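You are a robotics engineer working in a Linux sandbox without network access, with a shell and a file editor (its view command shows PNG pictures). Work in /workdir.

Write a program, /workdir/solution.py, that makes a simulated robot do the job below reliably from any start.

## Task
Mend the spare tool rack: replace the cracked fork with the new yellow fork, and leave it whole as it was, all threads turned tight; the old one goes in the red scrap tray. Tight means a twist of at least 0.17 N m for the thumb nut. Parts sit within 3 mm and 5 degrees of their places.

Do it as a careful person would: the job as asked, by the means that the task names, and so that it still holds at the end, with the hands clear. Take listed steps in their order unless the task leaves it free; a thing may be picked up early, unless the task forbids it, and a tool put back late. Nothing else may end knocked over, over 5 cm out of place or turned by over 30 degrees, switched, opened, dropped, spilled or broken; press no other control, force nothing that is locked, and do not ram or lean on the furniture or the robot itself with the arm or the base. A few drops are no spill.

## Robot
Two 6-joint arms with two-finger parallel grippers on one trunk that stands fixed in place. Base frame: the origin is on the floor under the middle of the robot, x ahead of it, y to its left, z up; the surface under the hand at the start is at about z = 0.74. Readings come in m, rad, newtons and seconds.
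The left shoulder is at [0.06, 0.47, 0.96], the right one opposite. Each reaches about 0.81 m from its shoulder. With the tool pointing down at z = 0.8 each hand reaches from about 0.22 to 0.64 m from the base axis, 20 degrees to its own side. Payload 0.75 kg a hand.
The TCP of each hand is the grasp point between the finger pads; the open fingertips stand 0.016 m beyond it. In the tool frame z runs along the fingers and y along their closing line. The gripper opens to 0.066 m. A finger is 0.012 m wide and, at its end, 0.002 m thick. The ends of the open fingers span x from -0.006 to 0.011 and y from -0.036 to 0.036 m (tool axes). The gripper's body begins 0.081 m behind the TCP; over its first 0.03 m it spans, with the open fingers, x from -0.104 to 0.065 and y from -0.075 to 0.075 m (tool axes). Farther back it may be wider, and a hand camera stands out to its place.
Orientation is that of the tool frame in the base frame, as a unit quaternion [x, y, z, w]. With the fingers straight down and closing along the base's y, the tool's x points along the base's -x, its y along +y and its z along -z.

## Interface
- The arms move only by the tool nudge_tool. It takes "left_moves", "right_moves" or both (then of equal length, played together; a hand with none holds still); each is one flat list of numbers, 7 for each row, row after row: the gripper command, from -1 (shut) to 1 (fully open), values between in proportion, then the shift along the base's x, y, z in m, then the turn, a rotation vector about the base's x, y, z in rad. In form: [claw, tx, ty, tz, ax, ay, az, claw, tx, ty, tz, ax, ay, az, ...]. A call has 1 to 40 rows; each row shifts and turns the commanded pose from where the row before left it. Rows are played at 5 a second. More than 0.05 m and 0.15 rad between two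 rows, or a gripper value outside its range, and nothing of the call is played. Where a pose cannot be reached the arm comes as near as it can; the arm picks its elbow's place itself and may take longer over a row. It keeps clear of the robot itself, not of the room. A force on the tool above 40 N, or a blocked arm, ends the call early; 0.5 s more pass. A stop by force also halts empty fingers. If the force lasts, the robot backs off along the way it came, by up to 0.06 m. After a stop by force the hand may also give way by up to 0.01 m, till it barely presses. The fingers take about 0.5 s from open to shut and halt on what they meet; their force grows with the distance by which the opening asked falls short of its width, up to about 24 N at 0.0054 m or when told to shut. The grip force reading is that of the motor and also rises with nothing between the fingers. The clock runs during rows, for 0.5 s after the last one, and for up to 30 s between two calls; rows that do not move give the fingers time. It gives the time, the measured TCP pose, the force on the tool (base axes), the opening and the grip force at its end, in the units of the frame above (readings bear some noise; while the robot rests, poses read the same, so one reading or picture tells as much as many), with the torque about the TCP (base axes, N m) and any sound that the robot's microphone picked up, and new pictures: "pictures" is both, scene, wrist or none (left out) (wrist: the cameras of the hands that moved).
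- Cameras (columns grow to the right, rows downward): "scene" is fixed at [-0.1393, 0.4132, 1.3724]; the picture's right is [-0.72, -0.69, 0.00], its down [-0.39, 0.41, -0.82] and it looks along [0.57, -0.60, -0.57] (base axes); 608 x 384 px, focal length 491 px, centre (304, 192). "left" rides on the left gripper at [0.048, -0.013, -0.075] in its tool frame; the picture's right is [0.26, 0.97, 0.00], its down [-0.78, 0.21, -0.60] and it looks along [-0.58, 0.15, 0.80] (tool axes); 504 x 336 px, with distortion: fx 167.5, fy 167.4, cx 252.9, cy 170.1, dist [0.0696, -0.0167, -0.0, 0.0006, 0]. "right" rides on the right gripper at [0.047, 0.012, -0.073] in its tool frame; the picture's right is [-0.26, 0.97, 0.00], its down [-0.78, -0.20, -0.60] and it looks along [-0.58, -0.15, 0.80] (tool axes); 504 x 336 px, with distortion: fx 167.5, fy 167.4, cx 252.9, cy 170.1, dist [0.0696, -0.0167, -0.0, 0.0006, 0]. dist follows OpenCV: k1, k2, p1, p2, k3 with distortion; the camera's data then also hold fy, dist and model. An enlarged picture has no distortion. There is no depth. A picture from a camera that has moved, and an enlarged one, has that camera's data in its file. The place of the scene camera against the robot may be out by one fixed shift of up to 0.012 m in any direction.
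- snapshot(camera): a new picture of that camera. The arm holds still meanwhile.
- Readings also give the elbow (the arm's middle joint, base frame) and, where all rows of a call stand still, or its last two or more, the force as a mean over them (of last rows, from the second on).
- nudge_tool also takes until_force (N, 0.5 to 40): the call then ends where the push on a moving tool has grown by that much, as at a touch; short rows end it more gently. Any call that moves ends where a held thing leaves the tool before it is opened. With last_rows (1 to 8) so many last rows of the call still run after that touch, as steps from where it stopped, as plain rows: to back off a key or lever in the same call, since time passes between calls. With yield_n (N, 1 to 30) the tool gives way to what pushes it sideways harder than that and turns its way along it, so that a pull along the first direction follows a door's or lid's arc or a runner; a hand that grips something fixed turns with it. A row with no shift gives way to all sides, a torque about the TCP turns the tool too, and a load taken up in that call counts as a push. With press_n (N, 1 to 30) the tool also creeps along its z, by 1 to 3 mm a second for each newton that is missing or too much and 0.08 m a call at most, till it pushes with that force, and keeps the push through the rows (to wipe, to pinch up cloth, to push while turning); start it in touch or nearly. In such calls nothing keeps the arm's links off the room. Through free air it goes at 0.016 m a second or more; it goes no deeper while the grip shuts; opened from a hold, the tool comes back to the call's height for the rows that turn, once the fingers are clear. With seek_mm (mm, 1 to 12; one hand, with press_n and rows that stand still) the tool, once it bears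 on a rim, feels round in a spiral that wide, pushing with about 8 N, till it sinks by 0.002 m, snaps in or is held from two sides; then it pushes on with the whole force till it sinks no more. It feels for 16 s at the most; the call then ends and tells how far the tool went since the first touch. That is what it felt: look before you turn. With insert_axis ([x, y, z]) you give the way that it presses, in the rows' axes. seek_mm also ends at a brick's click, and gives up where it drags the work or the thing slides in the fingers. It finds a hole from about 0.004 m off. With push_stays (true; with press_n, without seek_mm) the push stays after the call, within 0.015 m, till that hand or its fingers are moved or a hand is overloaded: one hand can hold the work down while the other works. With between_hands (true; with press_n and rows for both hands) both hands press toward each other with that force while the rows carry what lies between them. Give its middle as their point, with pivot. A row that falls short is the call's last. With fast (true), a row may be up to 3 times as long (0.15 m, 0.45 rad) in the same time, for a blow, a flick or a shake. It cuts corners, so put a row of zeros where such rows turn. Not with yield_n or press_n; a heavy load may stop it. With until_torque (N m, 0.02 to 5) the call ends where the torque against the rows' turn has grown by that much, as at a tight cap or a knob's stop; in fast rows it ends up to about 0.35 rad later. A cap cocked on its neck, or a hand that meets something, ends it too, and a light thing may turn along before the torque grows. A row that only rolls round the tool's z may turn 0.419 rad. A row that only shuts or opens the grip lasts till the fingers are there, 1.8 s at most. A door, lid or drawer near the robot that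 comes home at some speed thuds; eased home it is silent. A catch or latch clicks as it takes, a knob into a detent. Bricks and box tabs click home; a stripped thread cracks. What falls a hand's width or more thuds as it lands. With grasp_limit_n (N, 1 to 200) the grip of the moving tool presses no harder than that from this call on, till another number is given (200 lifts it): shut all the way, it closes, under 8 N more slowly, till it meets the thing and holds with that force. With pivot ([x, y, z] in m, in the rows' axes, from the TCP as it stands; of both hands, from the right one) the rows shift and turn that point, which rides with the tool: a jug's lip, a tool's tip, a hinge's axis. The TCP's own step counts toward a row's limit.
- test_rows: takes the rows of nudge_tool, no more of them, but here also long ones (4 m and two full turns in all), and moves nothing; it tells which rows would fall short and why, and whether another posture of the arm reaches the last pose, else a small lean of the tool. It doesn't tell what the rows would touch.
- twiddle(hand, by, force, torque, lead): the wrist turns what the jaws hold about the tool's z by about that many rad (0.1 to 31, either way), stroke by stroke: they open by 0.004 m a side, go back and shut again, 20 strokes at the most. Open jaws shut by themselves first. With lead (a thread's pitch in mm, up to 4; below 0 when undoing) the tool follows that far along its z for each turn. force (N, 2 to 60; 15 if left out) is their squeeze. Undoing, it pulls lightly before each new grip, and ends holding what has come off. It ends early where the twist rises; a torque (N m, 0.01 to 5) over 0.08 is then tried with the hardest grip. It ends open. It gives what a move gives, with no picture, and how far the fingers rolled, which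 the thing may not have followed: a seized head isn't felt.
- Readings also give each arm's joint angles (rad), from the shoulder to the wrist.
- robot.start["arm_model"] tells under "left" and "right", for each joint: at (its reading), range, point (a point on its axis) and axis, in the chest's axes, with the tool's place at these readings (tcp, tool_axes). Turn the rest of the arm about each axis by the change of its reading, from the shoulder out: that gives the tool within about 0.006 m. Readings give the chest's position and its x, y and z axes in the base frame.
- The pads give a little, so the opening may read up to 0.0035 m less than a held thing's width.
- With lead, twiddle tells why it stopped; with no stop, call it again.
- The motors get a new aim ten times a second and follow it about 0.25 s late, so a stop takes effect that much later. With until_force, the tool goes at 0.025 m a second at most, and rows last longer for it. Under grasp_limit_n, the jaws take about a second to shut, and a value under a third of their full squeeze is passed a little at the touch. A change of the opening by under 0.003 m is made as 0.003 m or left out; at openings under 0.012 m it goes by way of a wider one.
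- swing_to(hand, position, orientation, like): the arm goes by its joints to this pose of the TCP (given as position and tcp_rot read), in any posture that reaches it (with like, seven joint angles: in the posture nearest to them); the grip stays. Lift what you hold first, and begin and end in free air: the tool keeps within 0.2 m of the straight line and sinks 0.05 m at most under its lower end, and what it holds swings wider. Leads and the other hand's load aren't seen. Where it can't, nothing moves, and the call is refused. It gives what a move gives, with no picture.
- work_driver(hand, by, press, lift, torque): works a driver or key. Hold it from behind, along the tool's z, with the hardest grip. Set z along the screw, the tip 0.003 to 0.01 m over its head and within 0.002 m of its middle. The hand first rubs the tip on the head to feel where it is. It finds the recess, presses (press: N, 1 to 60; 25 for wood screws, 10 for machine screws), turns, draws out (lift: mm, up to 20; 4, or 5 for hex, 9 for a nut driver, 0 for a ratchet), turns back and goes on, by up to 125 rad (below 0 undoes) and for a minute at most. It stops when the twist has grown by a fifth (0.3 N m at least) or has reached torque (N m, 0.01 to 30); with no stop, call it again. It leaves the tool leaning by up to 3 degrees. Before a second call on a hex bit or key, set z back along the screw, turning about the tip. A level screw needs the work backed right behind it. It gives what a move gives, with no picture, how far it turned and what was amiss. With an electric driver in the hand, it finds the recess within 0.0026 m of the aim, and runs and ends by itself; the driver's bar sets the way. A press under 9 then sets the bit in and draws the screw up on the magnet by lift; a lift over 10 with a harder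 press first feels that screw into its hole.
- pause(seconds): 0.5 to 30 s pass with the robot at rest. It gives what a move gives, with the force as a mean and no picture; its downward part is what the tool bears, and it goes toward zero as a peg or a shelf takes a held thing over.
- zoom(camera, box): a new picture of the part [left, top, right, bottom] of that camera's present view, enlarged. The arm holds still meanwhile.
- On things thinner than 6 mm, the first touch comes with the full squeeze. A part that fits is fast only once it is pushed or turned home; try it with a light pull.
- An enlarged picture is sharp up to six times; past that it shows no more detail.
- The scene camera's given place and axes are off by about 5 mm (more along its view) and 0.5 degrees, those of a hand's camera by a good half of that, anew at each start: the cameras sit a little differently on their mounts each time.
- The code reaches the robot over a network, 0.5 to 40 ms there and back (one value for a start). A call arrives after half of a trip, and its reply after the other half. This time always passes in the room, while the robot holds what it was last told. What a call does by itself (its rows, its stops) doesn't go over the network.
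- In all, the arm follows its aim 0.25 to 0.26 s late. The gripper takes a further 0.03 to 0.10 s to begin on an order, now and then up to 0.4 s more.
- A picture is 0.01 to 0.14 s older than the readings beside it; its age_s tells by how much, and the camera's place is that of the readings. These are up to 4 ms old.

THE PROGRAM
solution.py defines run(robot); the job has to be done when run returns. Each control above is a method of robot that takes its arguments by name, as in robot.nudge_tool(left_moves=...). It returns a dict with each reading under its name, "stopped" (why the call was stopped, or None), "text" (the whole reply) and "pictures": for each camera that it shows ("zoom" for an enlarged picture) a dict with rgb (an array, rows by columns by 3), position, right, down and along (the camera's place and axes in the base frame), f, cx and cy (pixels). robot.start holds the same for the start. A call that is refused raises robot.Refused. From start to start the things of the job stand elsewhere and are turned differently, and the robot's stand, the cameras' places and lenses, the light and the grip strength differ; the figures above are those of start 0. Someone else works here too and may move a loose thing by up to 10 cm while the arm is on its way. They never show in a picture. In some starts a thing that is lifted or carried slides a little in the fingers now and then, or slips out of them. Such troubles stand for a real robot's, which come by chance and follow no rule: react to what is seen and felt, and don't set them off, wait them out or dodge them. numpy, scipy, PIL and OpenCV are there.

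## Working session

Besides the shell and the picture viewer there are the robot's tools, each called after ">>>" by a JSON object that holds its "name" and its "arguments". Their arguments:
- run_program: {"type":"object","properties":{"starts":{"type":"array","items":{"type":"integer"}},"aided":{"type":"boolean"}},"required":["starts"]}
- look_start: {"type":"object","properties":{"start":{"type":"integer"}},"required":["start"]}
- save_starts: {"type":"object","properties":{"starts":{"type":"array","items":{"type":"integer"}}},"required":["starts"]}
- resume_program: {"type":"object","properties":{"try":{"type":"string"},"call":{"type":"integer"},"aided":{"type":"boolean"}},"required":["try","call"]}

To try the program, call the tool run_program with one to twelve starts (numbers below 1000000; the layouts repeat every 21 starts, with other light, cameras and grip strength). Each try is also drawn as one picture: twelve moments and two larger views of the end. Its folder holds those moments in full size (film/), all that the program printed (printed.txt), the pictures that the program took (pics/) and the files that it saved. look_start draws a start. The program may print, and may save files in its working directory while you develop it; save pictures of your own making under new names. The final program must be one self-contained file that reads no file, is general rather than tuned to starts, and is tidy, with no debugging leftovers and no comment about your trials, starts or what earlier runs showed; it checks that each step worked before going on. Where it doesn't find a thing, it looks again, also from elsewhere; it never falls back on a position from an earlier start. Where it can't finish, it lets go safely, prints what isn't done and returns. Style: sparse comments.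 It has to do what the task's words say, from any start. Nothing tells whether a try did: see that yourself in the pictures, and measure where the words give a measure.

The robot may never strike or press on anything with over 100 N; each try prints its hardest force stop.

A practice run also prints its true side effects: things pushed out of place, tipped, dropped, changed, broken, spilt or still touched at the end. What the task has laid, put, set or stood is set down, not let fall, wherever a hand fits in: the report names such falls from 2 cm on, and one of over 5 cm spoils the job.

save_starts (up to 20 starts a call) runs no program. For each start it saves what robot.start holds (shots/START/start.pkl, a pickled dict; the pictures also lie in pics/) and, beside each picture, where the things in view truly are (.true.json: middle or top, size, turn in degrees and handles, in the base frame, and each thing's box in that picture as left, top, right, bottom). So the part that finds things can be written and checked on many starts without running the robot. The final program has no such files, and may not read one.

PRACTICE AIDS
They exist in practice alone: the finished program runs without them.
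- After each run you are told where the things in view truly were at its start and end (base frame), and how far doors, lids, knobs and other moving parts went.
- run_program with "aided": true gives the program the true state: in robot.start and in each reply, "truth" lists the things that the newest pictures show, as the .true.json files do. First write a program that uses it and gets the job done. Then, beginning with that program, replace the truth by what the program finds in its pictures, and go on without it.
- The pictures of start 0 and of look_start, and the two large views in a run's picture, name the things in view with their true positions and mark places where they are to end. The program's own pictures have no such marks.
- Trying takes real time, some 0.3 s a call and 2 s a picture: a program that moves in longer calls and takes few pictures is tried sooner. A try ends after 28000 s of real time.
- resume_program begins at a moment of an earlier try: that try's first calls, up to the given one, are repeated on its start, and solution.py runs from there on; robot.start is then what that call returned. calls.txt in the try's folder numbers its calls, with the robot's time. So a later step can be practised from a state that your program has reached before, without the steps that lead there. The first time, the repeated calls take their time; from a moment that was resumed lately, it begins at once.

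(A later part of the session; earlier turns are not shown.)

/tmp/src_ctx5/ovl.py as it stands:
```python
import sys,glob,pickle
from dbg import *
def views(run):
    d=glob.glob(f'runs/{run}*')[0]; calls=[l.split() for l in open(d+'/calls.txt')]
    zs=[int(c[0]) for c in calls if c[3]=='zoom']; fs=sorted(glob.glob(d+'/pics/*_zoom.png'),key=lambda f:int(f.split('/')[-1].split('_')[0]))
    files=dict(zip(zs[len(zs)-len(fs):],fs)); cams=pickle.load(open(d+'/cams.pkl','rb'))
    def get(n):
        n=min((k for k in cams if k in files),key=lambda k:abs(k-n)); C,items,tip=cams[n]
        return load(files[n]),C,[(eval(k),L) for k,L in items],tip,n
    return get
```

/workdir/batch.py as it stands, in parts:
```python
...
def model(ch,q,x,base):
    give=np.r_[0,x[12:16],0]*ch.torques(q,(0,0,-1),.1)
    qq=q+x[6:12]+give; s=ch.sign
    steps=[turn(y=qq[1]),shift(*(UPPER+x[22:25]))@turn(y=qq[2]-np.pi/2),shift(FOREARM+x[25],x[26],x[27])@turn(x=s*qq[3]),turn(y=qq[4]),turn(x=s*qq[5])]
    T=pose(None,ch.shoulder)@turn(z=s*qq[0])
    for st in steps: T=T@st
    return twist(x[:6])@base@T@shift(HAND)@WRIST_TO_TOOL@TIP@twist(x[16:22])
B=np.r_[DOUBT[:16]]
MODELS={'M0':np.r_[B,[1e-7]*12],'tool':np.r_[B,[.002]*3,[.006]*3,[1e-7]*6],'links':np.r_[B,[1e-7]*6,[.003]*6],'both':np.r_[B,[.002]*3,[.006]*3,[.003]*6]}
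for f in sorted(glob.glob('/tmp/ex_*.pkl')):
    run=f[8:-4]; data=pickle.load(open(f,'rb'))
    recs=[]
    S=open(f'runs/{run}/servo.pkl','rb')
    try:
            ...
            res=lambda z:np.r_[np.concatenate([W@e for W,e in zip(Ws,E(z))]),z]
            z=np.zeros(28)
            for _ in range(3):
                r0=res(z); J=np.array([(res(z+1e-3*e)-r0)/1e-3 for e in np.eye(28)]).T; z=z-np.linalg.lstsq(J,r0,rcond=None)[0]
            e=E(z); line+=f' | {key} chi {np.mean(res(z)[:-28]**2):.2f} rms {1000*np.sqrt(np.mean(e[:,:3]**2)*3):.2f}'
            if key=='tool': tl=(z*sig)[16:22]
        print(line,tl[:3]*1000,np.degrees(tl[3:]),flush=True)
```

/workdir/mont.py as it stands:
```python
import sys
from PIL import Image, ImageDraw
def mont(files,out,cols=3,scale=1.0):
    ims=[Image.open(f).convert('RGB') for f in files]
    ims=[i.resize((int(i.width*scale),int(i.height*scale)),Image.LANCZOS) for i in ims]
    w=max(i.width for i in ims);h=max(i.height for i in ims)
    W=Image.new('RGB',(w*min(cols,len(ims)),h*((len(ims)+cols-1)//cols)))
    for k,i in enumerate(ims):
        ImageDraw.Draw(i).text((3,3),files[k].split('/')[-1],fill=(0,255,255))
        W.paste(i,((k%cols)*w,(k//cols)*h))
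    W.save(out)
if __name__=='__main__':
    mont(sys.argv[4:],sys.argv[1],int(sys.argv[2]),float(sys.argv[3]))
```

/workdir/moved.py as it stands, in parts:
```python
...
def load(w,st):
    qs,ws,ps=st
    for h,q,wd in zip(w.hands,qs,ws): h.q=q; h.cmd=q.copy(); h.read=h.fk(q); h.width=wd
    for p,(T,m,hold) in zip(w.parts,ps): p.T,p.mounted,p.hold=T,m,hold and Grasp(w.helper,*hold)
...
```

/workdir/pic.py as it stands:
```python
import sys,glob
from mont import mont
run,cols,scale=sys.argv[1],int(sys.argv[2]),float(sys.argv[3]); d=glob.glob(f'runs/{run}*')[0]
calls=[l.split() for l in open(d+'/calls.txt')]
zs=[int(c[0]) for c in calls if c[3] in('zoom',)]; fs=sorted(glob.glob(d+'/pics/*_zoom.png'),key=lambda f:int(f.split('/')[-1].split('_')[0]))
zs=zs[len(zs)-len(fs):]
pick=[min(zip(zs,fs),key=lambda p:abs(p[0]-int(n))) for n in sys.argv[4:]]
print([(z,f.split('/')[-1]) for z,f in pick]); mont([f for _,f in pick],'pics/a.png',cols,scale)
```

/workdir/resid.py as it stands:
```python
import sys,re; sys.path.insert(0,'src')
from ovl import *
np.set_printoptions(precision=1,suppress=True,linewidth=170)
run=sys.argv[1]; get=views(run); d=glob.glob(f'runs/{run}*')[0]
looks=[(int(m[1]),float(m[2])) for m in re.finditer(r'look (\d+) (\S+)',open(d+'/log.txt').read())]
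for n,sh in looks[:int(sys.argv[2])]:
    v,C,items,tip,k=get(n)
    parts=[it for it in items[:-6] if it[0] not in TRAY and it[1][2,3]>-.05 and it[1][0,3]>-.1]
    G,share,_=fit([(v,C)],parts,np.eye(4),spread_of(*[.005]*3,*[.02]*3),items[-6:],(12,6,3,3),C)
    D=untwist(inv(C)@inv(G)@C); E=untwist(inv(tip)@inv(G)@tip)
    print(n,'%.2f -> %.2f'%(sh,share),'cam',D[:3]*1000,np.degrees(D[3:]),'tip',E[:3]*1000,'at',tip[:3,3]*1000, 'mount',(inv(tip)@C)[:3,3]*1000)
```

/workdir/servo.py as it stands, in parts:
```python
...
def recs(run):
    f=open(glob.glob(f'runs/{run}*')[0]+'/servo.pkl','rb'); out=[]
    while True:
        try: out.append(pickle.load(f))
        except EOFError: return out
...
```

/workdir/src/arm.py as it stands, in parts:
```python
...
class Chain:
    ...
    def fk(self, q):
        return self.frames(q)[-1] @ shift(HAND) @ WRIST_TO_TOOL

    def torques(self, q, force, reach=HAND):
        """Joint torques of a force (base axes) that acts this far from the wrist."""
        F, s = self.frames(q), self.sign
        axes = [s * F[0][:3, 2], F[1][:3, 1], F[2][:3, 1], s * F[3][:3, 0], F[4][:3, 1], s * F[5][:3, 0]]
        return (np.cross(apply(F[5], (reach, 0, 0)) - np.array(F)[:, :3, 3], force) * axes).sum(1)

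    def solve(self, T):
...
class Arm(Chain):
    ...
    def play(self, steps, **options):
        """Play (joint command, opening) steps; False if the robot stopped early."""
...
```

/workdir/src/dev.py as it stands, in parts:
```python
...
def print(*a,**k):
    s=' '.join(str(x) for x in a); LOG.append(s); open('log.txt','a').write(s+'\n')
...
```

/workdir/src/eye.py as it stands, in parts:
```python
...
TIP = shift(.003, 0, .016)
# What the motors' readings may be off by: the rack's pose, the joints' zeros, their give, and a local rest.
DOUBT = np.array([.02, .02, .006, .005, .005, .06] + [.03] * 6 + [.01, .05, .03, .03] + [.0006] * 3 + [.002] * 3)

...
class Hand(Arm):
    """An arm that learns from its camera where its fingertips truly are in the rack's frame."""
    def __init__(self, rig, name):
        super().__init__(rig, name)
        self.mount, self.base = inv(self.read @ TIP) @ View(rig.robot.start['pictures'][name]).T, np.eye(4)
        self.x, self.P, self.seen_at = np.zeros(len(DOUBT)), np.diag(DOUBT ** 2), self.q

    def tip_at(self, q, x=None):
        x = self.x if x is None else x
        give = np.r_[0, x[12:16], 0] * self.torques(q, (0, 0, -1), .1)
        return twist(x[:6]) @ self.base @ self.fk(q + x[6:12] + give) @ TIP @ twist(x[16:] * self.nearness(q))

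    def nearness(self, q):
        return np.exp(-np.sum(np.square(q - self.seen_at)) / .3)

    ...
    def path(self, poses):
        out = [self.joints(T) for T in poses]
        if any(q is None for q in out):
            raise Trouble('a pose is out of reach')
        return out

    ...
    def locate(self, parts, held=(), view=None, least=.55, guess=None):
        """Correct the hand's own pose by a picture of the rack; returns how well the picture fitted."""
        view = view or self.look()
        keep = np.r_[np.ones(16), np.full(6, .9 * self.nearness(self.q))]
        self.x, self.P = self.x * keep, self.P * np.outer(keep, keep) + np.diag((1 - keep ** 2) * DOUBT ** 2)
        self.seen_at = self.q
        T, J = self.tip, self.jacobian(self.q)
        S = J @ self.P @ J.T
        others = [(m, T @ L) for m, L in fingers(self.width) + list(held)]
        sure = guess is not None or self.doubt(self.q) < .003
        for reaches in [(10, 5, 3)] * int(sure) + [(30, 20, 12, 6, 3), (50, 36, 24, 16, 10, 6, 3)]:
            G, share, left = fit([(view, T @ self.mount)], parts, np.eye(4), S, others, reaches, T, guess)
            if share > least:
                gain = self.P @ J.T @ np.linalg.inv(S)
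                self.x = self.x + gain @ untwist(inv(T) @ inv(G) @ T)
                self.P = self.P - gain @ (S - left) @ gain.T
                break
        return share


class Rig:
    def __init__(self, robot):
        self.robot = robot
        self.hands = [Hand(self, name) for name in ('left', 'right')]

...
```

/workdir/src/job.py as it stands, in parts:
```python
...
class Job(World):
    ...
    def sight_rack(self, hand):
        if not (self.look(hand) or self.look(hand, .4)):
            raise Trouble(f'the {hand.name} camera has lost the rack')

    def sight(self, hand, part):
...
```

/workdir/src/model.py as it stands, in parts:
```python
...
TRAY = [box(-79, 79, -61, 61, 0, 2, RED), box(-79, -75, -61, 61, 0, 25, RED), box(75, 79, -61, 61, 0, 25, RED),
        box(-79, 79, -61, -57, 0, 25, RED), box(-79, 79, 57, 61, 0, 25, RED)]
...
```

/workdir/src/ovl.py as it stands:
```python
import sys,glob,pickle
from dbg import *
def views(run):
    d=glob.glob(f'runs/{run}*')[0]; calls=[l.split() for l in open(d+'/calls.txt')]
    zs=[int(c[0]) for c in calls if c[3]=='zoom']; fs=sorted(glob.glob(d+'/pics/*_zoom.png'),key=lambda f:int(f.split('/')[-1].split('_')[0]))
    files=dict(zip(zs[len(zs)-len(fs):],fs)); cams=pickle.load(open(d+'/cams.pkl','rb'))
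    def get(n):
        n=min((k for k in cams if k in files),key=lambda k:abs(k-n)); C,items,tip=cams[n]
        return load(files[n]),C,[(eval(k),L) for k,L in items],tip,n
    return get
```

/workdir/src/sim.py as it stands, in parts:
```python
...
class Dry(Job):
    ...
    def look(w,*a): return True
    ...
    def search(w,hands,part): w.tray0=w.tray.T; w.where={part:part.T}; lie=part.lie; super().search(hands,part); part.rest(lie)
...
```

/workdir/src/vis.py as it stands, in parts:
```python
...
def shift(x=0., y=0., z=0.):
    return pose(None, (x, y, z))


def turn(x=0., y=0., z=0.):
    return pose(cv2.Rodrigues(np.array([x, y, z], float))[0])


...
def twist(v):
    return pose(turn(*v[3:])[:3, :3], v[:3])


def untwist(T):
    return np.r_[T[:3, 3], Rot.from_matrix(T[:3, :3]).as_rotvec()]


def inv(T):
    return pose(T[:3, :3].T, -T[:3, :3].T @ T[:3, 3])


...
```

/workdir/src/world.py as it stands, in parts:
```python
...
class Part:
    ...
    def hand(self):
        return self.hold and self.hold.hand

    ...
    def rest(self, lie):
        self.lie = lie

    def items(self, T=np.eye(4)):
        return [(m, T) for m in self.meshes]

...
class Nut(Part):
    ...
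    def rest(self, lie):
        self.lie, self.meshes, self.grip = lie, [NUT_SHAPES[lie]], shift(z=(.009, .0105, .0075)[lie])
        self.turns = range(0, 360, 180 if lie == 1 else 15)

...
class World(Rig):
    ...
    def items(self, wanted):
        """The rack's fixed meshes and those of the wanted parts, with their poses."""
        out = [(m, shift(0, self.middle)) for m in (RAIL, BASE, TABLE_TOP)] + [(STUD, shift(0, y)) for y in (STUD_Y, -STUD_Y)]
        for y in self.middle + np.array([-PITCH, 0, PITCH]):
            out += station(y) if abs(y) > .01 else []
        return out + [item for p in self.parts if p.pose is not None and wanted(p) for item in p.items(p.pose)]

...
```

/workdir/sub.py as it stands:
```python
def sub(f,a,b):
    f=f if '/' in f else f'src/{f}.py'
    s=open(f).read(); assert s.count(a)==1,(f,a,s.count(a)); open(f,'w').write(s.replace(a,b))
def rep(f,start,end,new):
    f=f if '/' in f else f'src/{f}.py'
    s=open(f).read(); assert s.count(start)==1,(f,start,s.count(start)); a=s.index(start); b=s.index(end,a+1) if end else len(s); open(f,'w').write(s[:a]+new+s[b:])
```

```bash
cd /workdir; python3 - <<'E'
s=open('batch.py').read()
s=s.replace("qq=q+x[6:12]+give;","qq=q+x[6:12]+give+x[28:34]*(q-QM)+x[34:40]*(q-QM)**2;")
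s=s.replace("for st in steps: T=T@st","for k,st in enumerate(steps): T=T@turn(*x[40+3*k:43+3*k])@shift(*x[55+3*k:58+3*k])@st")
s=s.replace("B=np.r_[DOUBT[:16]]","B=np.r_[DOUBT[:16]]; QM=np.array([.7,.3,1.2,0,1.3,.5]); Z=lambda n:[1e-8]*n; TL=[.002]*3+[.006]*3")
import re
s=re.sub(r"MODELS=.*","MODELS={'tool':np.r_[B,TL,Z(48)],'gain':np.r_[B,TL,Z(6),[.01]*6,Z(36)],'quad':np.r_[B,TL,Z(6),[.01]*12,Z(30)],'axes':np.r_[B,TL,Z(18),[.008]*15,Z(15)],'geo':np.r_[B,TL,Z(18),[.008]*15,[.002]*15]}",s)
s=s.replace("np.zeros(28)","np.zeros(70)").replace("for e in np.eye(28)]","if sg>1e-7 else np.r_[np.zeros(len(r0)-70),e] for e,sg in zip(np.eye(70),sig)]").replace("[:-28]","[:-70]")
s=s.replace("glob.glob('/tmp/ex_*.pkl')","[f for f in glob.glob('/tmp/ex_*.pkl') if any(k in f for k in sys.argv[1:])]")
s=s.replace("if key=='tool': tl=(z*sig)[16:22]","if key=='tool': tl=(z*sig)[16:22]; et=e")
s+="        if len(sys.argv)==2:\n            for d,q,x in zip(D,qs,et): print(d['n'],q.round(2).tolist(),x[:3]*1000,np.degrees(x[3:]))\n"
open('batch2.py','w').write(s)
E
(OMP_NUM_THREADS=1 python3 batch2.py 129 138 > /tmp/f1.txt; OMP_NUM_THREADS=1 python3 batch2.py 156 140 >> /tmp/f1.txt ) & OMP_NUM_THREADS=1 python3 batch2.py 165; wait; cat /tmp/f1.txt
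```

```text
056_start165 right n54 sh 0.59/0.71 | tool chi 0.91 rms 1.15 | gain chi 0.83 rms 1.07 | quad chi 0.80 rms 1.03 | axes chi 0.83 rms 1.09 | geo chi 0.75 rms 0.99 [-0.3 -0.7 -2.3] [-0.2  0.5 -0.1]
32 [1.33, 0.44, 1.74, -1.28, 0.91, 0.76] [-3.1  0.8 -3. ] [ 0.6  1.4 -0.5]
35 [0.82, 0.18, 1.69, 0.11, 0.62, 1.06] [ 0.3 -1.  -1.6] [-0.3 -0.  -0.5]
38 [1.3, 0.4, 1.8, -1.3, 0.85, 1.98] [-0.4  0.9 -0.8] [ 0.5  0.2 -0.1]
41 [1.14, 0.39, 1.38, -0.53, 1.01, -0.06] [-1.5 -0.1 -1.4] [0.2 0.6 0. ]
44 [0.83, 0.19, 1.68, 0.09, 0.63, -1.31] [-0.3  1.  -0.7] [ 0.2  0.4 -0.5]
122 [1.12, 0.45, 1.81, -1.56, 0.57, 2.03] [-0.4  0.4 -0. ] [0.4 0.1 0. ]
124 [1.12, 0.45, 1.81, -1.56, 0.57, 2.03] [-0.1  0.4 -0.1] [ 0.3 -0.  -0.1]
129 [1.06, 0.57, 1.68, -1.59, 0.52, 2.02] [-0.3 -0.3  1.1] [-0.4  1.1  0.4]
131 [1.06, 0.57, 1.68, -1.59, 0.52, 2.02] [-0.3 -0.3  1.1] [-0.4  1.1  0.3]
138 [1.3, 0.41, 1.8, -1.29, 0.84, 0.79] [-1.6  1.6 -1. ] [0.5 0.9 0.2]
141 [1.3, 0.4, 1.81, -1.3, 0.84, 1.98] [-0.8  0.4 -0.2] [ 0.4  0.3 -0. ]
145 [1.12, 0.45, 1.82, -1.56, 0.56, 2.04] [ 0.   0.3 -0.3] [ 0.3  0.1 -0.1]
151 [1.06, 0.57, 1.69, -1.61, 0.52, 2.05] [-0.4 -0.4  1.1] [-0.3  1.1  0.3]
153 [1.06, 0.57, 1.69, -1.61, 0.52, 2.05] [-0.4 -0.4  1.2] [-0.4  1.1  0.3]
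196 [0.82, 0.62, 1.23, 0.01, 0.55, 0.05] [ 0.6  0.1 -0.5] [ 0.1 -0.5 -0.3]
199 [0.83, 0.69, 1.22, 0.0, 0.49, 0.05] [ 0.7 -0.1  0.3] [-0.1 -0.8 -0.2]
201 [0.83, 0.69, 1.22, 0.0, 0.49, 0.05] [ 0.6 -0.1  0.2] [-0.2 -0.6 -0.2]
332 [0.78, 0.82, 0.71, 0.01, 1.25, 0.05] [ 0.5 -0.6  0.5] [-0.1  0.1 -0.2]
338 [0.78, 0.86, 0.76, 0.02, 1.17, 0.05] [ 0.3 -0.  -0. ] [ 0.3 -0.2 -0.3]
499 [1.0, 0.82, 0.82, -0.52, 1.17, 1.17] [ 0.3 -0.7 -0.4] [-0.2 -0.3 -0. ]
503 [0.97, 0.89, 0.79, -0.51, 1.12, 1.16] [ 0.4 -0.4 -0.1] [-0.3 -0.4 -0. ]
507 [0.95, 0.95, 0.74, -0.5, 1.11, 1.15] [ 0.2 -0.2 -0.1] [-0.4 -0.3 -0.1]
524 [0.97, 0.89, 0.81, -0.51, 1.12, 1.17] [ 0.3 -0.5 -0.2] [-0.3 -0.4 -0. ]
528 [0.95, 0.96, 0.72, -0.51, 1.12, 1.15] [ 0.2 -0.2 -0.1] [-0.4 -0.3 -0.1]
563 [1.0, 0.83, 0.83, -0.48, 1.18, 1.16] [ 0.1 -1.  -0.1] [-0.5 -0.2 -0.1]
567 [0.97, 0.9, 0.79, -0.48, 1.13, 1.16] [ 0.3 -0.7 -0.3] [-0.5 -0.3 -0.1]
572 [0.95, 0.96, 0.74, -0.47, 1.11, 1.15] [ 0.3 -0.2  0.1] [-0.5 -0.2 -0.2]
648 [0.99, 0.87, 0.86, -0.67, 1.07, 1.27] [ 0.3 -0.7  0. ] [-0.3  0.2  0. ]
653 [0.99, 0.87, 0.89, -0.69, 1.04, 1.3] [-0.2 -0.6 -0.4] [-0.2  0.3 -0. ]
679 [1.01, 0.87, 0.92, -0.75, 1.03, 1.38] [ 0.3  0.6 -0. ] [ 0.4 -0.3  0.2]
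712 [0.95, 0.92, 0.69, -0.5, 1.19, 1.11] [ 0.5 -0.7 -0.5] [-0.2 -0.3 -0. ]
718 [0.95, 0.93, 0.71, -0.51, 1.15, 1.14] [ 0.3  1.  -0.4] [ 0.7 -0.5  0.1]
737 [0.96, 0.93, 0.72, -0.52, 1.15, 1.14] [ 0.2  1.  -0.2] [ 0.7 -0.4  0.1]
757 [0.96, 0.94, 0.73, -0.53, 1.12, 1.15] [ 0.2  0.9 -0.2] [ 0.6 -0.4  0.1]
798 [0.7, 0.8, 0.96, 0.56, 0.83, -0.86] [-0.2  0.4  0.9] [ 0.2 -0.2  0.1]
803 [0.7, 0.81, 0.98, 0.57, 0.79, -0.87] [0.1 0.3 0.4] [ 0.5 -0.4  0.3]
826 [0.82, 0.63, 1.23, 0.01, 0.55, 0.05] [ 0.3 -0.6 -0.3] [-0.1 -0.3 -0.2]
829 [0.82, 0.68, 1.22, 0.01, 0.51, 0.05] [-0.2 -0.  -0.1] [-0.   0.2 -0. ]
1007 [0.74, 0.93, 0.57, 0.14, 1.32, -0.37] [-0.7  0.3 -1. ] [0.  0.7 0.2]
1014 [0.74, 0.93, 0.61, 0.14, 1.27, -0.36] [-0.5  0.5 -0.8] [0.  0.6 0.2]
1032 [0.74, 0.93, 0.63, 0.14, 1.27, -0.37] [-0.4  0.7 -0.6] [-0.   0.7  0.2]
1058 [0.78, 0.84, 0.69, 0.02, 1.27, 0.05] [-0.3  0.3 -1. ] [0.2 0.5 0.2]
1067 [0.78, 0.86, 0.74, 0.02, 1.19, 0.05] [-0.3  0.1 -0.1] [0.3 0.5 0.5]
1253 [1.46, 0.37, 1.98, -1.49, 0.83, 2.21] [-0.8  0.9 -1.3] [ 0.3  0.2 -0. ]
1291 [1.18, 0.57, 1.76, -1.68, 0.64, 2.22] [-0.3  0.4 -0.1] [-0.1  0.   0.1]
1293 [1.18, 0.57, 1.76, -1.68, 0.64, 2.21] [-0.3  0.3 -0. ] [-0.1 -0.   0.1]
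1325 [1.03, 0.6, 1.14, -0.33, 1.07, 0.93] [-0.8  1.   0.1] [0.2 0.  0.1]
1331 [1.3, 0.7, 1.44, -1.16, 1.06, 2.0] [-0.3  0.8 -0.6] [ 0.3  0.3 -0.1]
1352 [1.02, 0.62, 1.13, -0.32, 1.07, 0.92] [-0.4 -0.1  0.3] [-0. -0. -0.]
1358 [1.28, 0.66, 1.52, -1.2, 1.02, 2.04] [ 0.   0.7 -0.4] [ 0.3  0.3 -0. ]
1379 [0.99, 0.67, 1.03, -0.31, 1.11, 0.87] [-0.4  0.2  0.4] [ 0.1 -0.1 -0. ]
1385 [1.26, 0.71, 1.42, -1.18, 1.03, 1.98] [-0.6  1.   0.4] [ 0.3  0.5 -0. ]
1401 [0.99, 0.65, 1.05, -0.3, 1.1, 0.88] [-0.2 -0.2  0.1] [-0.1 -0.1 -0. ]
1425 [0.99, 0.66, 1.03, -0.3, 1.1, 0.87] [-0.4 -0.   0.2] [ 0.1 -0.  -0. ]
049_start129 right n30 sh 0.68/0.75 | tool chi 0.84 rms 1.05 | gain chi 0.80 rms 1.04 | quad chi 0.75 rms 1.01 | axes chi 0.79 rms 1.03 | geo chi 0.70 rms 0.96 [ 1.   0.4 -0.7] [-0.2  0.5 -0. ]
049_start138 right n33 sh 0.67/0.81 | tool chi 0.75 rms 1.05 | gain chi 0.71 rms 1.00 | quad chi 0.67 rms 0.96 | axes chi 0.71 rms 1.01 | geo chi 0.65 rms 0.97 [-0.2 -0.8 -1.7] [-0.3  0.2  0. ]
050_start140 left n41 sh 0.74/0.81 | tool chi 0.45 rms 0.74 | gain chi 0.41 rms 0.72 | quad chi 0.38 rms 0.71 | axes chi 0.40 rms 0.73 | geo chi 0.38 rms 0.69 [ 0.8 -0.2 -2. ] [0.4 0.3 0.1]
056_start156 right n45 sh 0.80/0.83 | tool chi 0.42 rms 0.72 | gain chi 0.40 rms 0.71 | quad chi 0.38 rms 0.69 | axes chi 0.37 rms 0.67 | geo chi 0.34 rms 0.66 [ 0.2  0.6 -1.6] [-0.2  0.4  0.1]
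```

```bash
cd /workdir; cat > kal.py <<'E'
import sys,glob,pickle; sys.path.insert(0,'src')
from eye import *
np.set_printoptions(precision=2,suppress=True,linewidth=190)
sets=[]
for f in sorted(glob.glob('/tmp/ex_*.pkl')):
    run=f[8:-4]; data=pickle.load(open(f,'rb')); recs=[]; S=open(f'runs/{run}/servo.pkl','rb')
    try:
        while 1: recs.append(pickle.load(S))
    except EOFError: pass
    for name in ('left','right'):
        D=[d for d in data if d['name']==name and d['share']>.6]
        if len(D)<22: continue
        ch=Chain(name); Ms=[]
        for d in D:
            r=[r for r in recs if r['name']==name and r['n']==d['n']-2]
            if r: Ms.append(untwist(inv(ch.fk(r[0]['q']))@d['pic']))
        M=twist(np.median(Ms,0)); sets.append((run,ch,D,[ch.solve(d['pic']@inv(M)) for d in D]))
def replay(ch,D,qs,tool,local,play,mean=0):
    sig=np.r_[DOUBT[:16],tool,local,play]+1e-9; n=len(sig); sig[:6]=[.05,.05,.05,.005,.005,.1]
    base=D[0]['seen']@inv(ch.fk(qs[0])@TIP); base=shift(*base[:3,3])@turn(z=np.arctan2(base[1,0],base[0,0]))
    x=np.zeros(n); x[18]=mean; P=np.diag(sig**2); at=qs[0]; pre,post=[],[]
    def tip(q,x):
        near=np.exp(-np.sum((q-at)**2)/.3); give=np.r_[0,x[12:16],0]*ch.torques(q,(0,0,-1),.1)
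        return twist(x[:6])@base@ch.fk(q+x[6:12]+give+x[28:]*near)@TIP@twist(x[16:22]+x[22:28]*near)
    for k,(d,q) in enumerate(zip(D,qs)):
        pre.append(untwist(inv(d['seen'])@tip(q,x)))
        keep=np.r_[np.ones(22),np.full(12,.9*np.exp(-np.sum((q-at)**2)/.3))]
        x,P=x*keep,P*np.outer(keep,keep)+np.diag((1-keep**2)*sig**2); at=q
        for it in range(1):
            T=tip(q,x); J=np.array([untwist(inv(T)@tip(q,x+1e-5*e))/1e-5 for e in np.eye(n)]).T
            K=P@J.T@np.linalg.inv(J@P@J.T+d['left']); x=x+K@untwist(inv(T)@d['seen']); P=P-K@J@P
        post.append(untwist(inv(d['seen'])@tip(q,x)))
    rms=lambda e:1000*np.sqrt(np.mean(np.array(e)[5:,:3]**2)*3)
    return rms(pre),rms(post)
z6=[0]*6; L=lambda a,b:[a]*3+[b]*3
for label,args in {'now':(z6,L(.0006,.002),z6),'mean':(z6,L(.0006,.002),z6,-.002),'tool':(L(.0007,.005),L(.0006,.002),z6,-.002),
   'tool+loose':(L(.0007,.005),L(.001,.005),z6,-.002),'tool+play':(L(.0007,.005),L(.0004,.002),[.001,.001,.001,.004,.004,.004],-.002),
   'mean+loose':(z6,L(.001,.005),z6,-.002),'mean+rot':(z6,L(.0007,.005),z6,-.002)}.items():
    r=np.array([replay(ch,D,qs,*args) for run,ch,D,qs in sets]); print(label,r.mean(0),r.max(0),r[-1],flush=True)
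E
OMP_NUM_THREADS=1 timeout 550 python3 kal.py
```

```text
now [0.91 0.52] [1.33 0.8 ] [1.03 0.67]
mean [0.87 0.48] [1.28 0.81] [1.02 0.65]
tool [0.81 0.45] [1.22 0.82] [0.99 0.59]
tool+loose [0.8  0.31] [1.25 0.63] [0.95 0.36]
tool+play [0.85 0.43] [1.29 0.81] [1.04 0.55]
mean+loose [0.85 0.33] [1.31 0.64] [0.98 0.39]
mean+rot [0.83 0.38] [1.3  0.73] [0.96 0.46]
```

```bash
cd /workdir; cp -r src /tmp/src_v1; python3 - <<'E'
import sys; sys.path.insert(0,'.')
from sub import *
sub('src/eye.py',"""# What the motors' readings may be off by: the rack's pose, the joints' zeros, their give, and a local rest.
DOUBT = np.array([.02, .02, .006, .005, .005, .06] + [.03] * 6 + [.01, .05, .03, .03] + [.0006] * 3 + [.002] * 3)""",
"""# What the motors' readings may be off by: the rack's pose, the joints' zeros, their give, the hand's seat, and play.
DOUBT = np.array([.02, .02, .006, .005, .005, .06] + [.03] * 6 + [.01, .05, .03, .03]
                 + [.0007, .0007, .002] + [.005] * 3 + [.001] * 3 + [.0045] * 3)""")
sub('src/eye.py',"twist(x[16:] * self.nearness(q))","twist(x[16:22] + x[22:] * self.nearness(q))")
sub('src/eye.py',"np.r_[np.ones(16),","np.r_[np.ones(22),")
E
cat > replay.py <<'E'
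import sys,glob,pickle; sys.path.insert(0,sys.argv[1]); sys.path.insert(1,'src')
from eye import *
from ovl import *
np.set_printoptions(precision=2,suppress=True,linewidth=190)
for run in sys.argv[2:]:
    data=pickle.load(open(f'/tmp/ex_{run}.pkl','rb')); recs=[]; S=open(f'runs/{run}/servo.pkl','rb'); get=views(run)
    try:
        while 1: recs.append(pickle.load(S))
    except EOFError: pass
    name=max(('left','right'),key=lambda n:sum(d['name']==n for d in data)); D=[d for d in data if d['name']==name]
    h=Hand.__new__(Hand); Chain.__init__(h,name); Ms=[]
    for d in D:
        r=[r for r in recs if r['name']==name and r['n']==d['n']-2]
        if r: Ms.append(untwist(inv(h.fk(r[0]['q']))@d['pic']))
    M=twist(np.median(Ms,0)); h.mount=D[0]['mount']; h.x,h.P=np.zeros(len(DOUBT)),np.diag(DOUBT**2); out=[]
    for k,d in enumerate(D):
        h.q=h.solve(d['pic']@inv(M)); v,C,items,tip,_=get(d['n']); h.width=2*abs((inv(tip)@items[-1][1])[1,3])
        if not k: h.seen_at=h.q; b=d['seen']@inv(h.fk(h.q)@TIP); h.base=shift(*b[:3,3])@turn(z=np.arctan2(b[1,0],b[0,0]))
        keep=lambda it: it[0] not in TRAY and it[1][2,3]>-.003 and it[1][0,3]>-.09 and abs(it[1][1,3])<.15 and abs(it[1][:3,:3]-np.eye(3)).max()<1e-6
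        held=[(m,inv(tip)@L) for m,L in items[:-6] if not keep((m,L)) and np.linalg.norm(L[:3,3]-tip[:3,3])<.06]
        sh=h.locate([it for it in items[:-6] if keep(it)],held,view=v,least=.4,guess=None if k else d['seen']@inv(h.tip) @ np.eye(4) if 0 else None)
        out.append((sh,1000*np.linalg.norm((h.tip-d['seen'])[:3,3]),d['sh'],d['share']))
    o=np.array(out)[5:]; print(run,name,'share mean %.2f min %.2f'%(o[:,0].mean(),o[:,0].min()),'| off mean %.2f max %.2f'%(o[:,1].mean(),o[:,1].max()),'| logged %.2f min %.2f loose %.2f'%(o[:,2].mean(),o[:,2].min(),o[:,3].mean()),flush=True)
E
R="056_start165 056_start156 049_start129 049_start138 050_start136 050_start144 049_start133 049_start137"; (OMP_NUM_THREADS=1 python3 replay.py /tmp/src_v1 $R > /tmp/f1.txt) & OMP_NUM_THREADS=1 python3 replay.py src $R; wait; echo old; cat /tmp/f1.txt
```

```text
056_start165 right share mean 0.68 min 0.50 | off mean 0.74 max 1.64 | logged 0.58 min 0.39 loose 0.71
056_start156 right share mean 0.82 min 0.66 | off mean 0.38 max 1.47 | logged 0.79 min 0.63 loose 0.83
049_start129 right share mean 0.72 min 0.54 | off mean 0.80 max 1.42 | logged 0.67 min 0.57 loose 0.74
049_start138 right share mean 0.78 min 0.52 | off mean 0.79 max 1.62 | logged 0.65 min 0.57 loose 0.82
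050_start136 left share mean 0.69 min 0.56 | off mean 0.93 max 2.47 | logged 0.67 min 0.51 loose 0.73
050_start144 right share mean 0.73 min 0.58 | off mean 0.47 max 2.72 | logged 0.70 min 0.50 loose 0.75
049_start133 right share mean 0.70 min 0.62 | off mean 0.48 max 1.34 | logged 0.66 min 0.58 loose 0.72
049_start137 right share mean 0.71 min 0.60 | off mean 0.46 max 1.37 | logged 0.68 min 0.56 loose 0.73
old
056_start165 right share mean 0.64 min 0.48 | off mean 0.85 max 1.74 | logged 0.58 min 0.39 loose 0.71
056_start156 right share mean 0.79 min 0.60 | off mean 0.55 max 2.11 | logged 0.79 min 0.63 loose 0.83
049_start129 right share mean 0.68 min 0.50 | off mean 1.24 max 1.91 | logged 0.67 min 0.57 loose 0.74
049_start138 right share mean 0.75 min 0.54 | off mean 0.98 max 1.85 | logged 0.65 min 0.57 loose 0.82
050_start136 left share mean 0.62 min 0.47 | off mean 2.19 max 3.92 | logged 0.67 min 0.51 loose 0.73
050_start144 right share mean 0.71 min 0.55 | off mean 0.67 max 3.03 | logged 0.70 min 0.50 loose 0.75
049_start133 right share mean 0.67 min 0.53 | off mean 0.70 max 1.79 | logged 0.66 min 0.58 loose 0.72
049_start137 right share mean 0.70 min 0.56 | off mean 0.59 max 1.41 | logged 0.68 min 0.56 loose 0.73
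```

```bash
cd /workdir; sed -i 's/^    o=np.array(out)\[5:\]/    if len(sys.argv)==3: print(np.array(out)[:24].T, [d["n"] for d in D][:24])\n    o=np.array(out)[5:]/' replay.py; (OMP_NUM_THREADS=1 python3 replay.py /tmp/src_v1 049_start138 > /tmp/f1.txt) & OMP_NUM_THREADS=1 python3 replay.py /tmp/src_v1 056_start165; wait; cat /tmp/f1.txt; diff <(sed -n '/def locate/,/return share/p' runs/049_start138/solution.py) <(sed -n '/def locate/,/return share/p' /tmp/src_v1/eye.py)
```

```text
[[ 0.23  0.26  0.16  0.73  0.71  0.62  0.62  0.48  0.48  0.71  0.68  0.62  0.49  0.51  0.62  0.62  0.64  0.77  0.74  0.68  0.65  0.67  0.64  0.65]
 [40.61 43.06 42.93  2.33  1.58  0.9   0.61  1.56  1.52  0.64  1.25  0.23  1.46  1.43  0.87  0.78  0.61  0.48  0.53  0.75  0.67  0.41  0.46  0.44]
 [ 0.63  0.73  0.55  0.68  0.68  0.5   0.5   0.4   0.39  0.61  0.58  0.53  0.41  0.42  0.51  0.47  0.5   0.72  0.66  0.54  0.55  0.62  0.59  0.6 ]
 [ 0.68  0.73  0.69  0.76  0.77  0.67  0.66  0.66  0.64  0.76  0.7   0.64  0.63  0.66  0.64  0.77  0.74  0.8   0.74  0.73  0.82  0.87  0.79  0.86]] [32, 35, 38, 41, 44, 122, 124, 129, 131, 138, 141, 145, 151, 153, 196, 199, 201, 332, 338, 499, 503, 507, 524, 528]
056_start165 right share mean 0.64 min 0.48 | off mean 0.85 max 1.74 | logged 0.58 min 0.39 loose 0.71
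[[0.72 0.91 0.81 0.71 0.75 0.69 0.55 0.76 0.95 0.65 0.66 0.9  0.71 0.72 0.88 0.88 0.9  0.87 0.88 0.88 0.92 0.69 0.83 0.84]
 [0.99 1.31 1.51 1.17 1.11 0.53 0.56 0.35 1.42 0.44 0.15 0.25 1.37 1.04 1.85 1.79 1.72 1.66 1.62 1.57 0.18 0.91 0.49 0.6 ]
 [0.7  0.9  0.78 0.72 0.77 0.69 0.57 0.65 0.72 0.66 0.63 0.64 0.65 0.65 0.6  0.64 0.63 0.57 0.63 0.62 0.64 0.64 0.69 0.68]
 [0.74 0.9  0.76 0.75 0.76 0.69 0.67 0.84 0.97 0.71 0.75 0.91 0.96 0.97 0.98 0.98 0.97 0.97 0.98 0.98 0.91 0.81 0.83 0.82]] [32, 35, 38, 41, 44, 122, 128, 183, 295, 556, 584, 631, 647, 659, 671, 685, 697, 716, 728, 742, 758, 781, 824, 849]
049_start138 right share mean 0.75 min 0.54 | off mean 0.98 max 1.85 | logged 0.65 min 0.57 loose 0.82
10c10,11
<         for reaches in [(10, 5, 3)] * int(guess is not None or self.doubt(self.q) < .003) + [(30, 20, 12, 6, 3), (50, 36, 24, 16, 10, 6, 3)]:
---
>         sure = guess is not None or self.doubt(self.q) < .003
>         for reaches in [(10, 5, 3)] * int(sure) + [(30, 20, 12, 6, 3), (50, 36, 24, 16, 10, 6, 3)]:
```

```bash
cd /workdir; python3 - <<'E'
import sys; sys.path.insert(0,'.')
from sub import *
sub('src/job.py',"""        if not (self.look(hand) or self.look(hand, .4)):
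            raise""","""        if not (self.look(hand) or self.look(hand, .4)):
            hand.P += np.diag((DOUBT / 10) ** 2)
            raise""")
E
d=runs/055_start156; cat $d/printed.txt; grep -n -v -E "nudge_tool$|pause$|zoom$|swing_to$" $d/calls.txt | head; grep zoom $d/calls.txt | awk '$2>1080{printf "%s:%s ",$1,$2}'
```

```text
right hand: stopped in row 4 (right hand): the force on the tool passed its limit at 40 N (the readings are from after the stop); the commanded pose is now the measured one
Giving up: the thumb nut is not to be seen
the thumb nut is not to be seen
left hand: stopped in row 18 (left hand): the held thing left the tool; the commanded pose is now the measured one
Not done: the cracked fork is not in the scrap tray; the new fork is not on the rack; the clamp strip is not in its place; the thumb nuts are not both tight; the tool holder is not in its seat
531:1101.5 534:1105.1 537:1111.2 540:1115.6 543:1121.6 547:1127.3 550:1137.3 553:1147.3 556:1155.8 560:1166.4 563:1174.3 566:1180.6 570:1196.0 573:1203.8 578:1218.5 581:1226.2 585:1237.1 589:1245.8 592:1252.2 596:1263.7 599:1271.8 603:1278.0 607:1293.4 611:1307.0 616:1319.5 619:1327.7 624:1348.8 637:1370.1 640:1373.5 644:1380.1 647:1384.6 650:1390.6 653:1395.5 656:1405.5 660:1416.2 663:1424.2 666:1434.1 669:1440.4 672:1445.1 677:1460.0 680:1467.8 684:1481.6 688:1490.1 692:1501.1 695:1509.1 698:1515.5 703:1527.5 706:1535.1 709:1540.5 713:1555.9 718:1570.3 722:1582.0 725:1590.3 
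```

```bash
cd /workdir; d=runs/055_start156; grep zoom $d/calls.txt | awk '$2>780 && $2<1110{printf "%s:%s ",$1,$2}'; echo; python3 pic.py 055_start156 5 0.4 $(grep zoom $d/calls.txt | awk '$2>830 && $2<1130{printf "%s ",$1}')
```

```text
464:979.5 469:999.1 480:1013.4 486:1026.5 490:1030.3 496:1037.1 512:1059.8 518:1080.0 531:1101.5 534:1105.1 
[(464, '515_zoom.png'), (469, '520_zoom.png'), (480, '531_zoom.png'), (486, '537_zoom.png'), (490, '542_zoom.png'), (496, '548_zoom.png'), (512, '564_zoom.png'), (518, '570_zoom.png'), (531, '584_zoom.png'), (534, '587_zoom.png'), (537, '590_zoom.png'), (540, '593_zoom.png'), (543, '596_zoom.png'), (547, '600_zoom.png')]
```

View /workdir/pics/a.png

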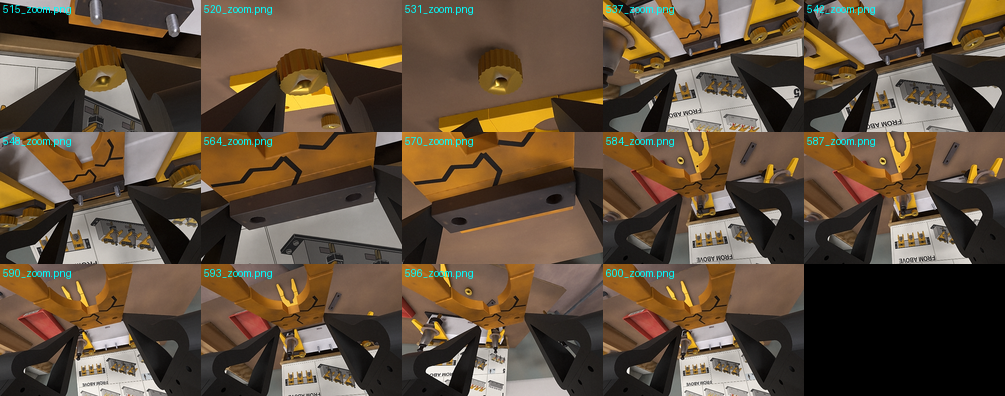

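```bash
cd /workdir; python3 - <<'E'
import glob,re
for d in sorted(glob.glob('runs/04[59]*')+glob.glob('runs/05[06]*')):
    try: t=open(d+'/log.txt').read()
    except: continue
    out=d[5:]
    for name in ('dismount_clamp','dismount_cracked'):
        m=re.search(r'=== %s(.*?)(===|$)'%name,t,re.S)
        if not m: continue
        dn=re.findall(r'down +\[\s*(\S+)\s+(\S+)\s+(\S+?)\s*\]',m[1]); w=re.findall(r'lift .*? w([\d.]+)',m[1])
        out+=f' | {name[9:]} dz {[x[2] for x in dn][:3]} w {w[:3]}'
    print(out)
E
```

```text
045_start116 | clamp dz ['-2.2'] w ['60.9', '60.9', '60.9'] | cracked dz ['0.7'] w ['63.0', '63.0', '63.0']
045_start117 | clamp dz ['-0.4'] w ['61.2', '61.2'] | cracked dz ['1.7'] w ['62.9', '62.9', '62.9']
045_start118 | clamp dz ['0.8'] w ['60.9', '60.9'] | cracked dz ['0.1'] w ['63.2', '63.2', '63.2']
045_start119 | clamp dz ['-0.2'] w ['61.2', '61.2'] | cracked dz ['0.8'] w ['63.2', '63.2', '63.2']
045_start120 | clamp dz ['1.5'] w ['61.1', '61.1', '61.1'] | cracked dz ['-3.7'] w ['62.9', '62.9', '62.9']
045_start121 | clamp dz ['-0.1'] w ['61.2', '61.2'] | cracked dz ['0.2'] w ['63.2', '63.2', '63.2']
045_start122 | clamp dz ['0.8'] w ['61.0', '61.0'] | cracked dz ['-1.1'] w ['63.0', '63.0', '63.0']
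045_start123 | clamp dz ['4.7', '1.2'] w ['60.9', '60.9', '60.9'] | cracked dz ['-2.1'] w ['63.2', '63.2', '63.2']
045_start124 | clamp dz ['0.1'] w ['61.0', '61.0'] | cracked dz ['-0.4'] w ['63.0', '63.0', '63.0']
045_start125 | clamp dz ['-0.9'] w ['61.1', '61.1', '61.1'] | cracked dz ['0.9'] w ['63.0', '63.0', '63.0']
049_start128 | clamp dz ['-1.'] w ['61.2', '61.2'] | cracked dz ['1.6'] w ['63.0', '63.0', '63.0']
049_start129 | clamp dz ['-1.7'] w ['61.0', '61.0', '61.0'] | cracked dz ['-0.7'] w ['63.2', '63.2', '63.2']
049_start130 | clamp dz ['1.2'] w ['61.2', '61.2'] | cracked dz ['0.4'] w ['63.0', '63.0', '63.0']
049_start131 | clamp dz ['-0.9'] w ['61.2', '61.2'] | cracked dz ['-0.6'] w ['63.1', '63.1', '63.1']
049_start132 | clamp dz ['0.5'] w ['60.9', '60.9'] | cracked dz ['0.'] w ['62.9', '62.9', '62.9']
049_start133 | clamp dz ['1.2'] w ['60.9', '60.9'] | cracked dz ['6.4', '-1.5'] w ['63.2', '63.2', '63.2']
049_start134 | clamp dz ['1.3'] w ['60.8', '60.8'] | cracked dz ['0.6'] w ['63.2', '63.2', '63.2']
049_start135 | clamp dz ['0.8'] w ['61.0', '61.0', '61.0'] | cracked dz ['-1.8'] w ['63.1', '63.1', '63.1']
049_start136 | clamp dz ['1.7'] w ['61.1', '61.1'] | cracked dz ['0.6'] w ['63.0', '63.0', '63.0']
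049_start137 | clamp dz ['-0.8'] w ['61.2', '61.2', '61.2'] | cracked dz ['-2.6'] w ['63.0', '63.0', '63.0']
049_start138 | clamp dz ['2.2'] w ['60.9', '60.9'] | cracked dz ['-1.7'] w ['63.0', '63.0', '63.0']
049_start142 | clamp dz ['-0.6'] w ['61.0', '61.0'] | cracked dz ['-0.9'] w ['63.1', '63.1', '63.1']
050_start130 | clamp dz ['1.5'] w ['61.2', '61.2', '61.2'] | cracked dz ['1.5'] w ['63.0', '63.0', '63.0']
050_start131 | clamp dz ['0.1'] w ['61.2', '61.2'] | cracked dz ['0.5'] w ['63.1', '63.1', '63.1']
050_start135 | clamp dz ['1.6'] w ['61.0', '61.0'] | cracked dz ['2.6'] w ['63.2', '63.2', '63.2']
050_start136 | clamp dz ['0.9'] w ['61.1', '61.1', '61.1'] | cracked dz ['-1.5'] w ['63.0', '63.0', '63.0']
050_start139 | clamp dz ['2.7'] w ['61.0', '61.0'] | cracked dz ['-1.8'] w ['63.1', '63.1', '63.1']
050_start140 | clamp dz ['-2.'] w ['61.1', '61.1'] | cracked dz ['0.1'] w ['62.9', '62.9', '62.9']
050_start141 | clamp dz ['-0.2'] w ['61.1', '61.1'] | cracked dz ['-0.2'] w ['63.0', '63.0', '63.0']
050_start143 | clamp dz ['-0.4'] w ['60.9', '60.9', '60.9'] | cracked dz ['0.3'] w ['62.9', '62.9', '62.9']
050_start144 | clamp dz ['0.2'] w ['60.9', '60.9', '60.9'] | cracked dz ['-1.6'] w ['63.5', '63.5', '63.5']
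050_start145 | clamp dz ['1.5'] w ['61.0', '61.0'] | cracked dz ['-0.'] w ['63.0', '63.0', '63.0']
050_start146 | clamp dz ['2.4'] w ['61.0', '61.0', '61.0'] | cracked dz ['1.6'] w ['63.0', '63.0', '63.0']
050_start147 | clamp dz ['0.4'] w ['61.0', '61.0'] | cracked dz ['2.1'] w ['63.0', '63.0', '63.0']
056_start156 | clamp dz ['1.2'] w ['60.8', '60.8', '60.8'] | cracked dz ['0.7'] w ['63.4', '63.4', '63.4']
056_start165 | clamp dz ['3.5', '2.2'] w ['60.9', '60.9'] | cracked dz ['-0.3'] w ['63.2', '63.2', '63.2']
```

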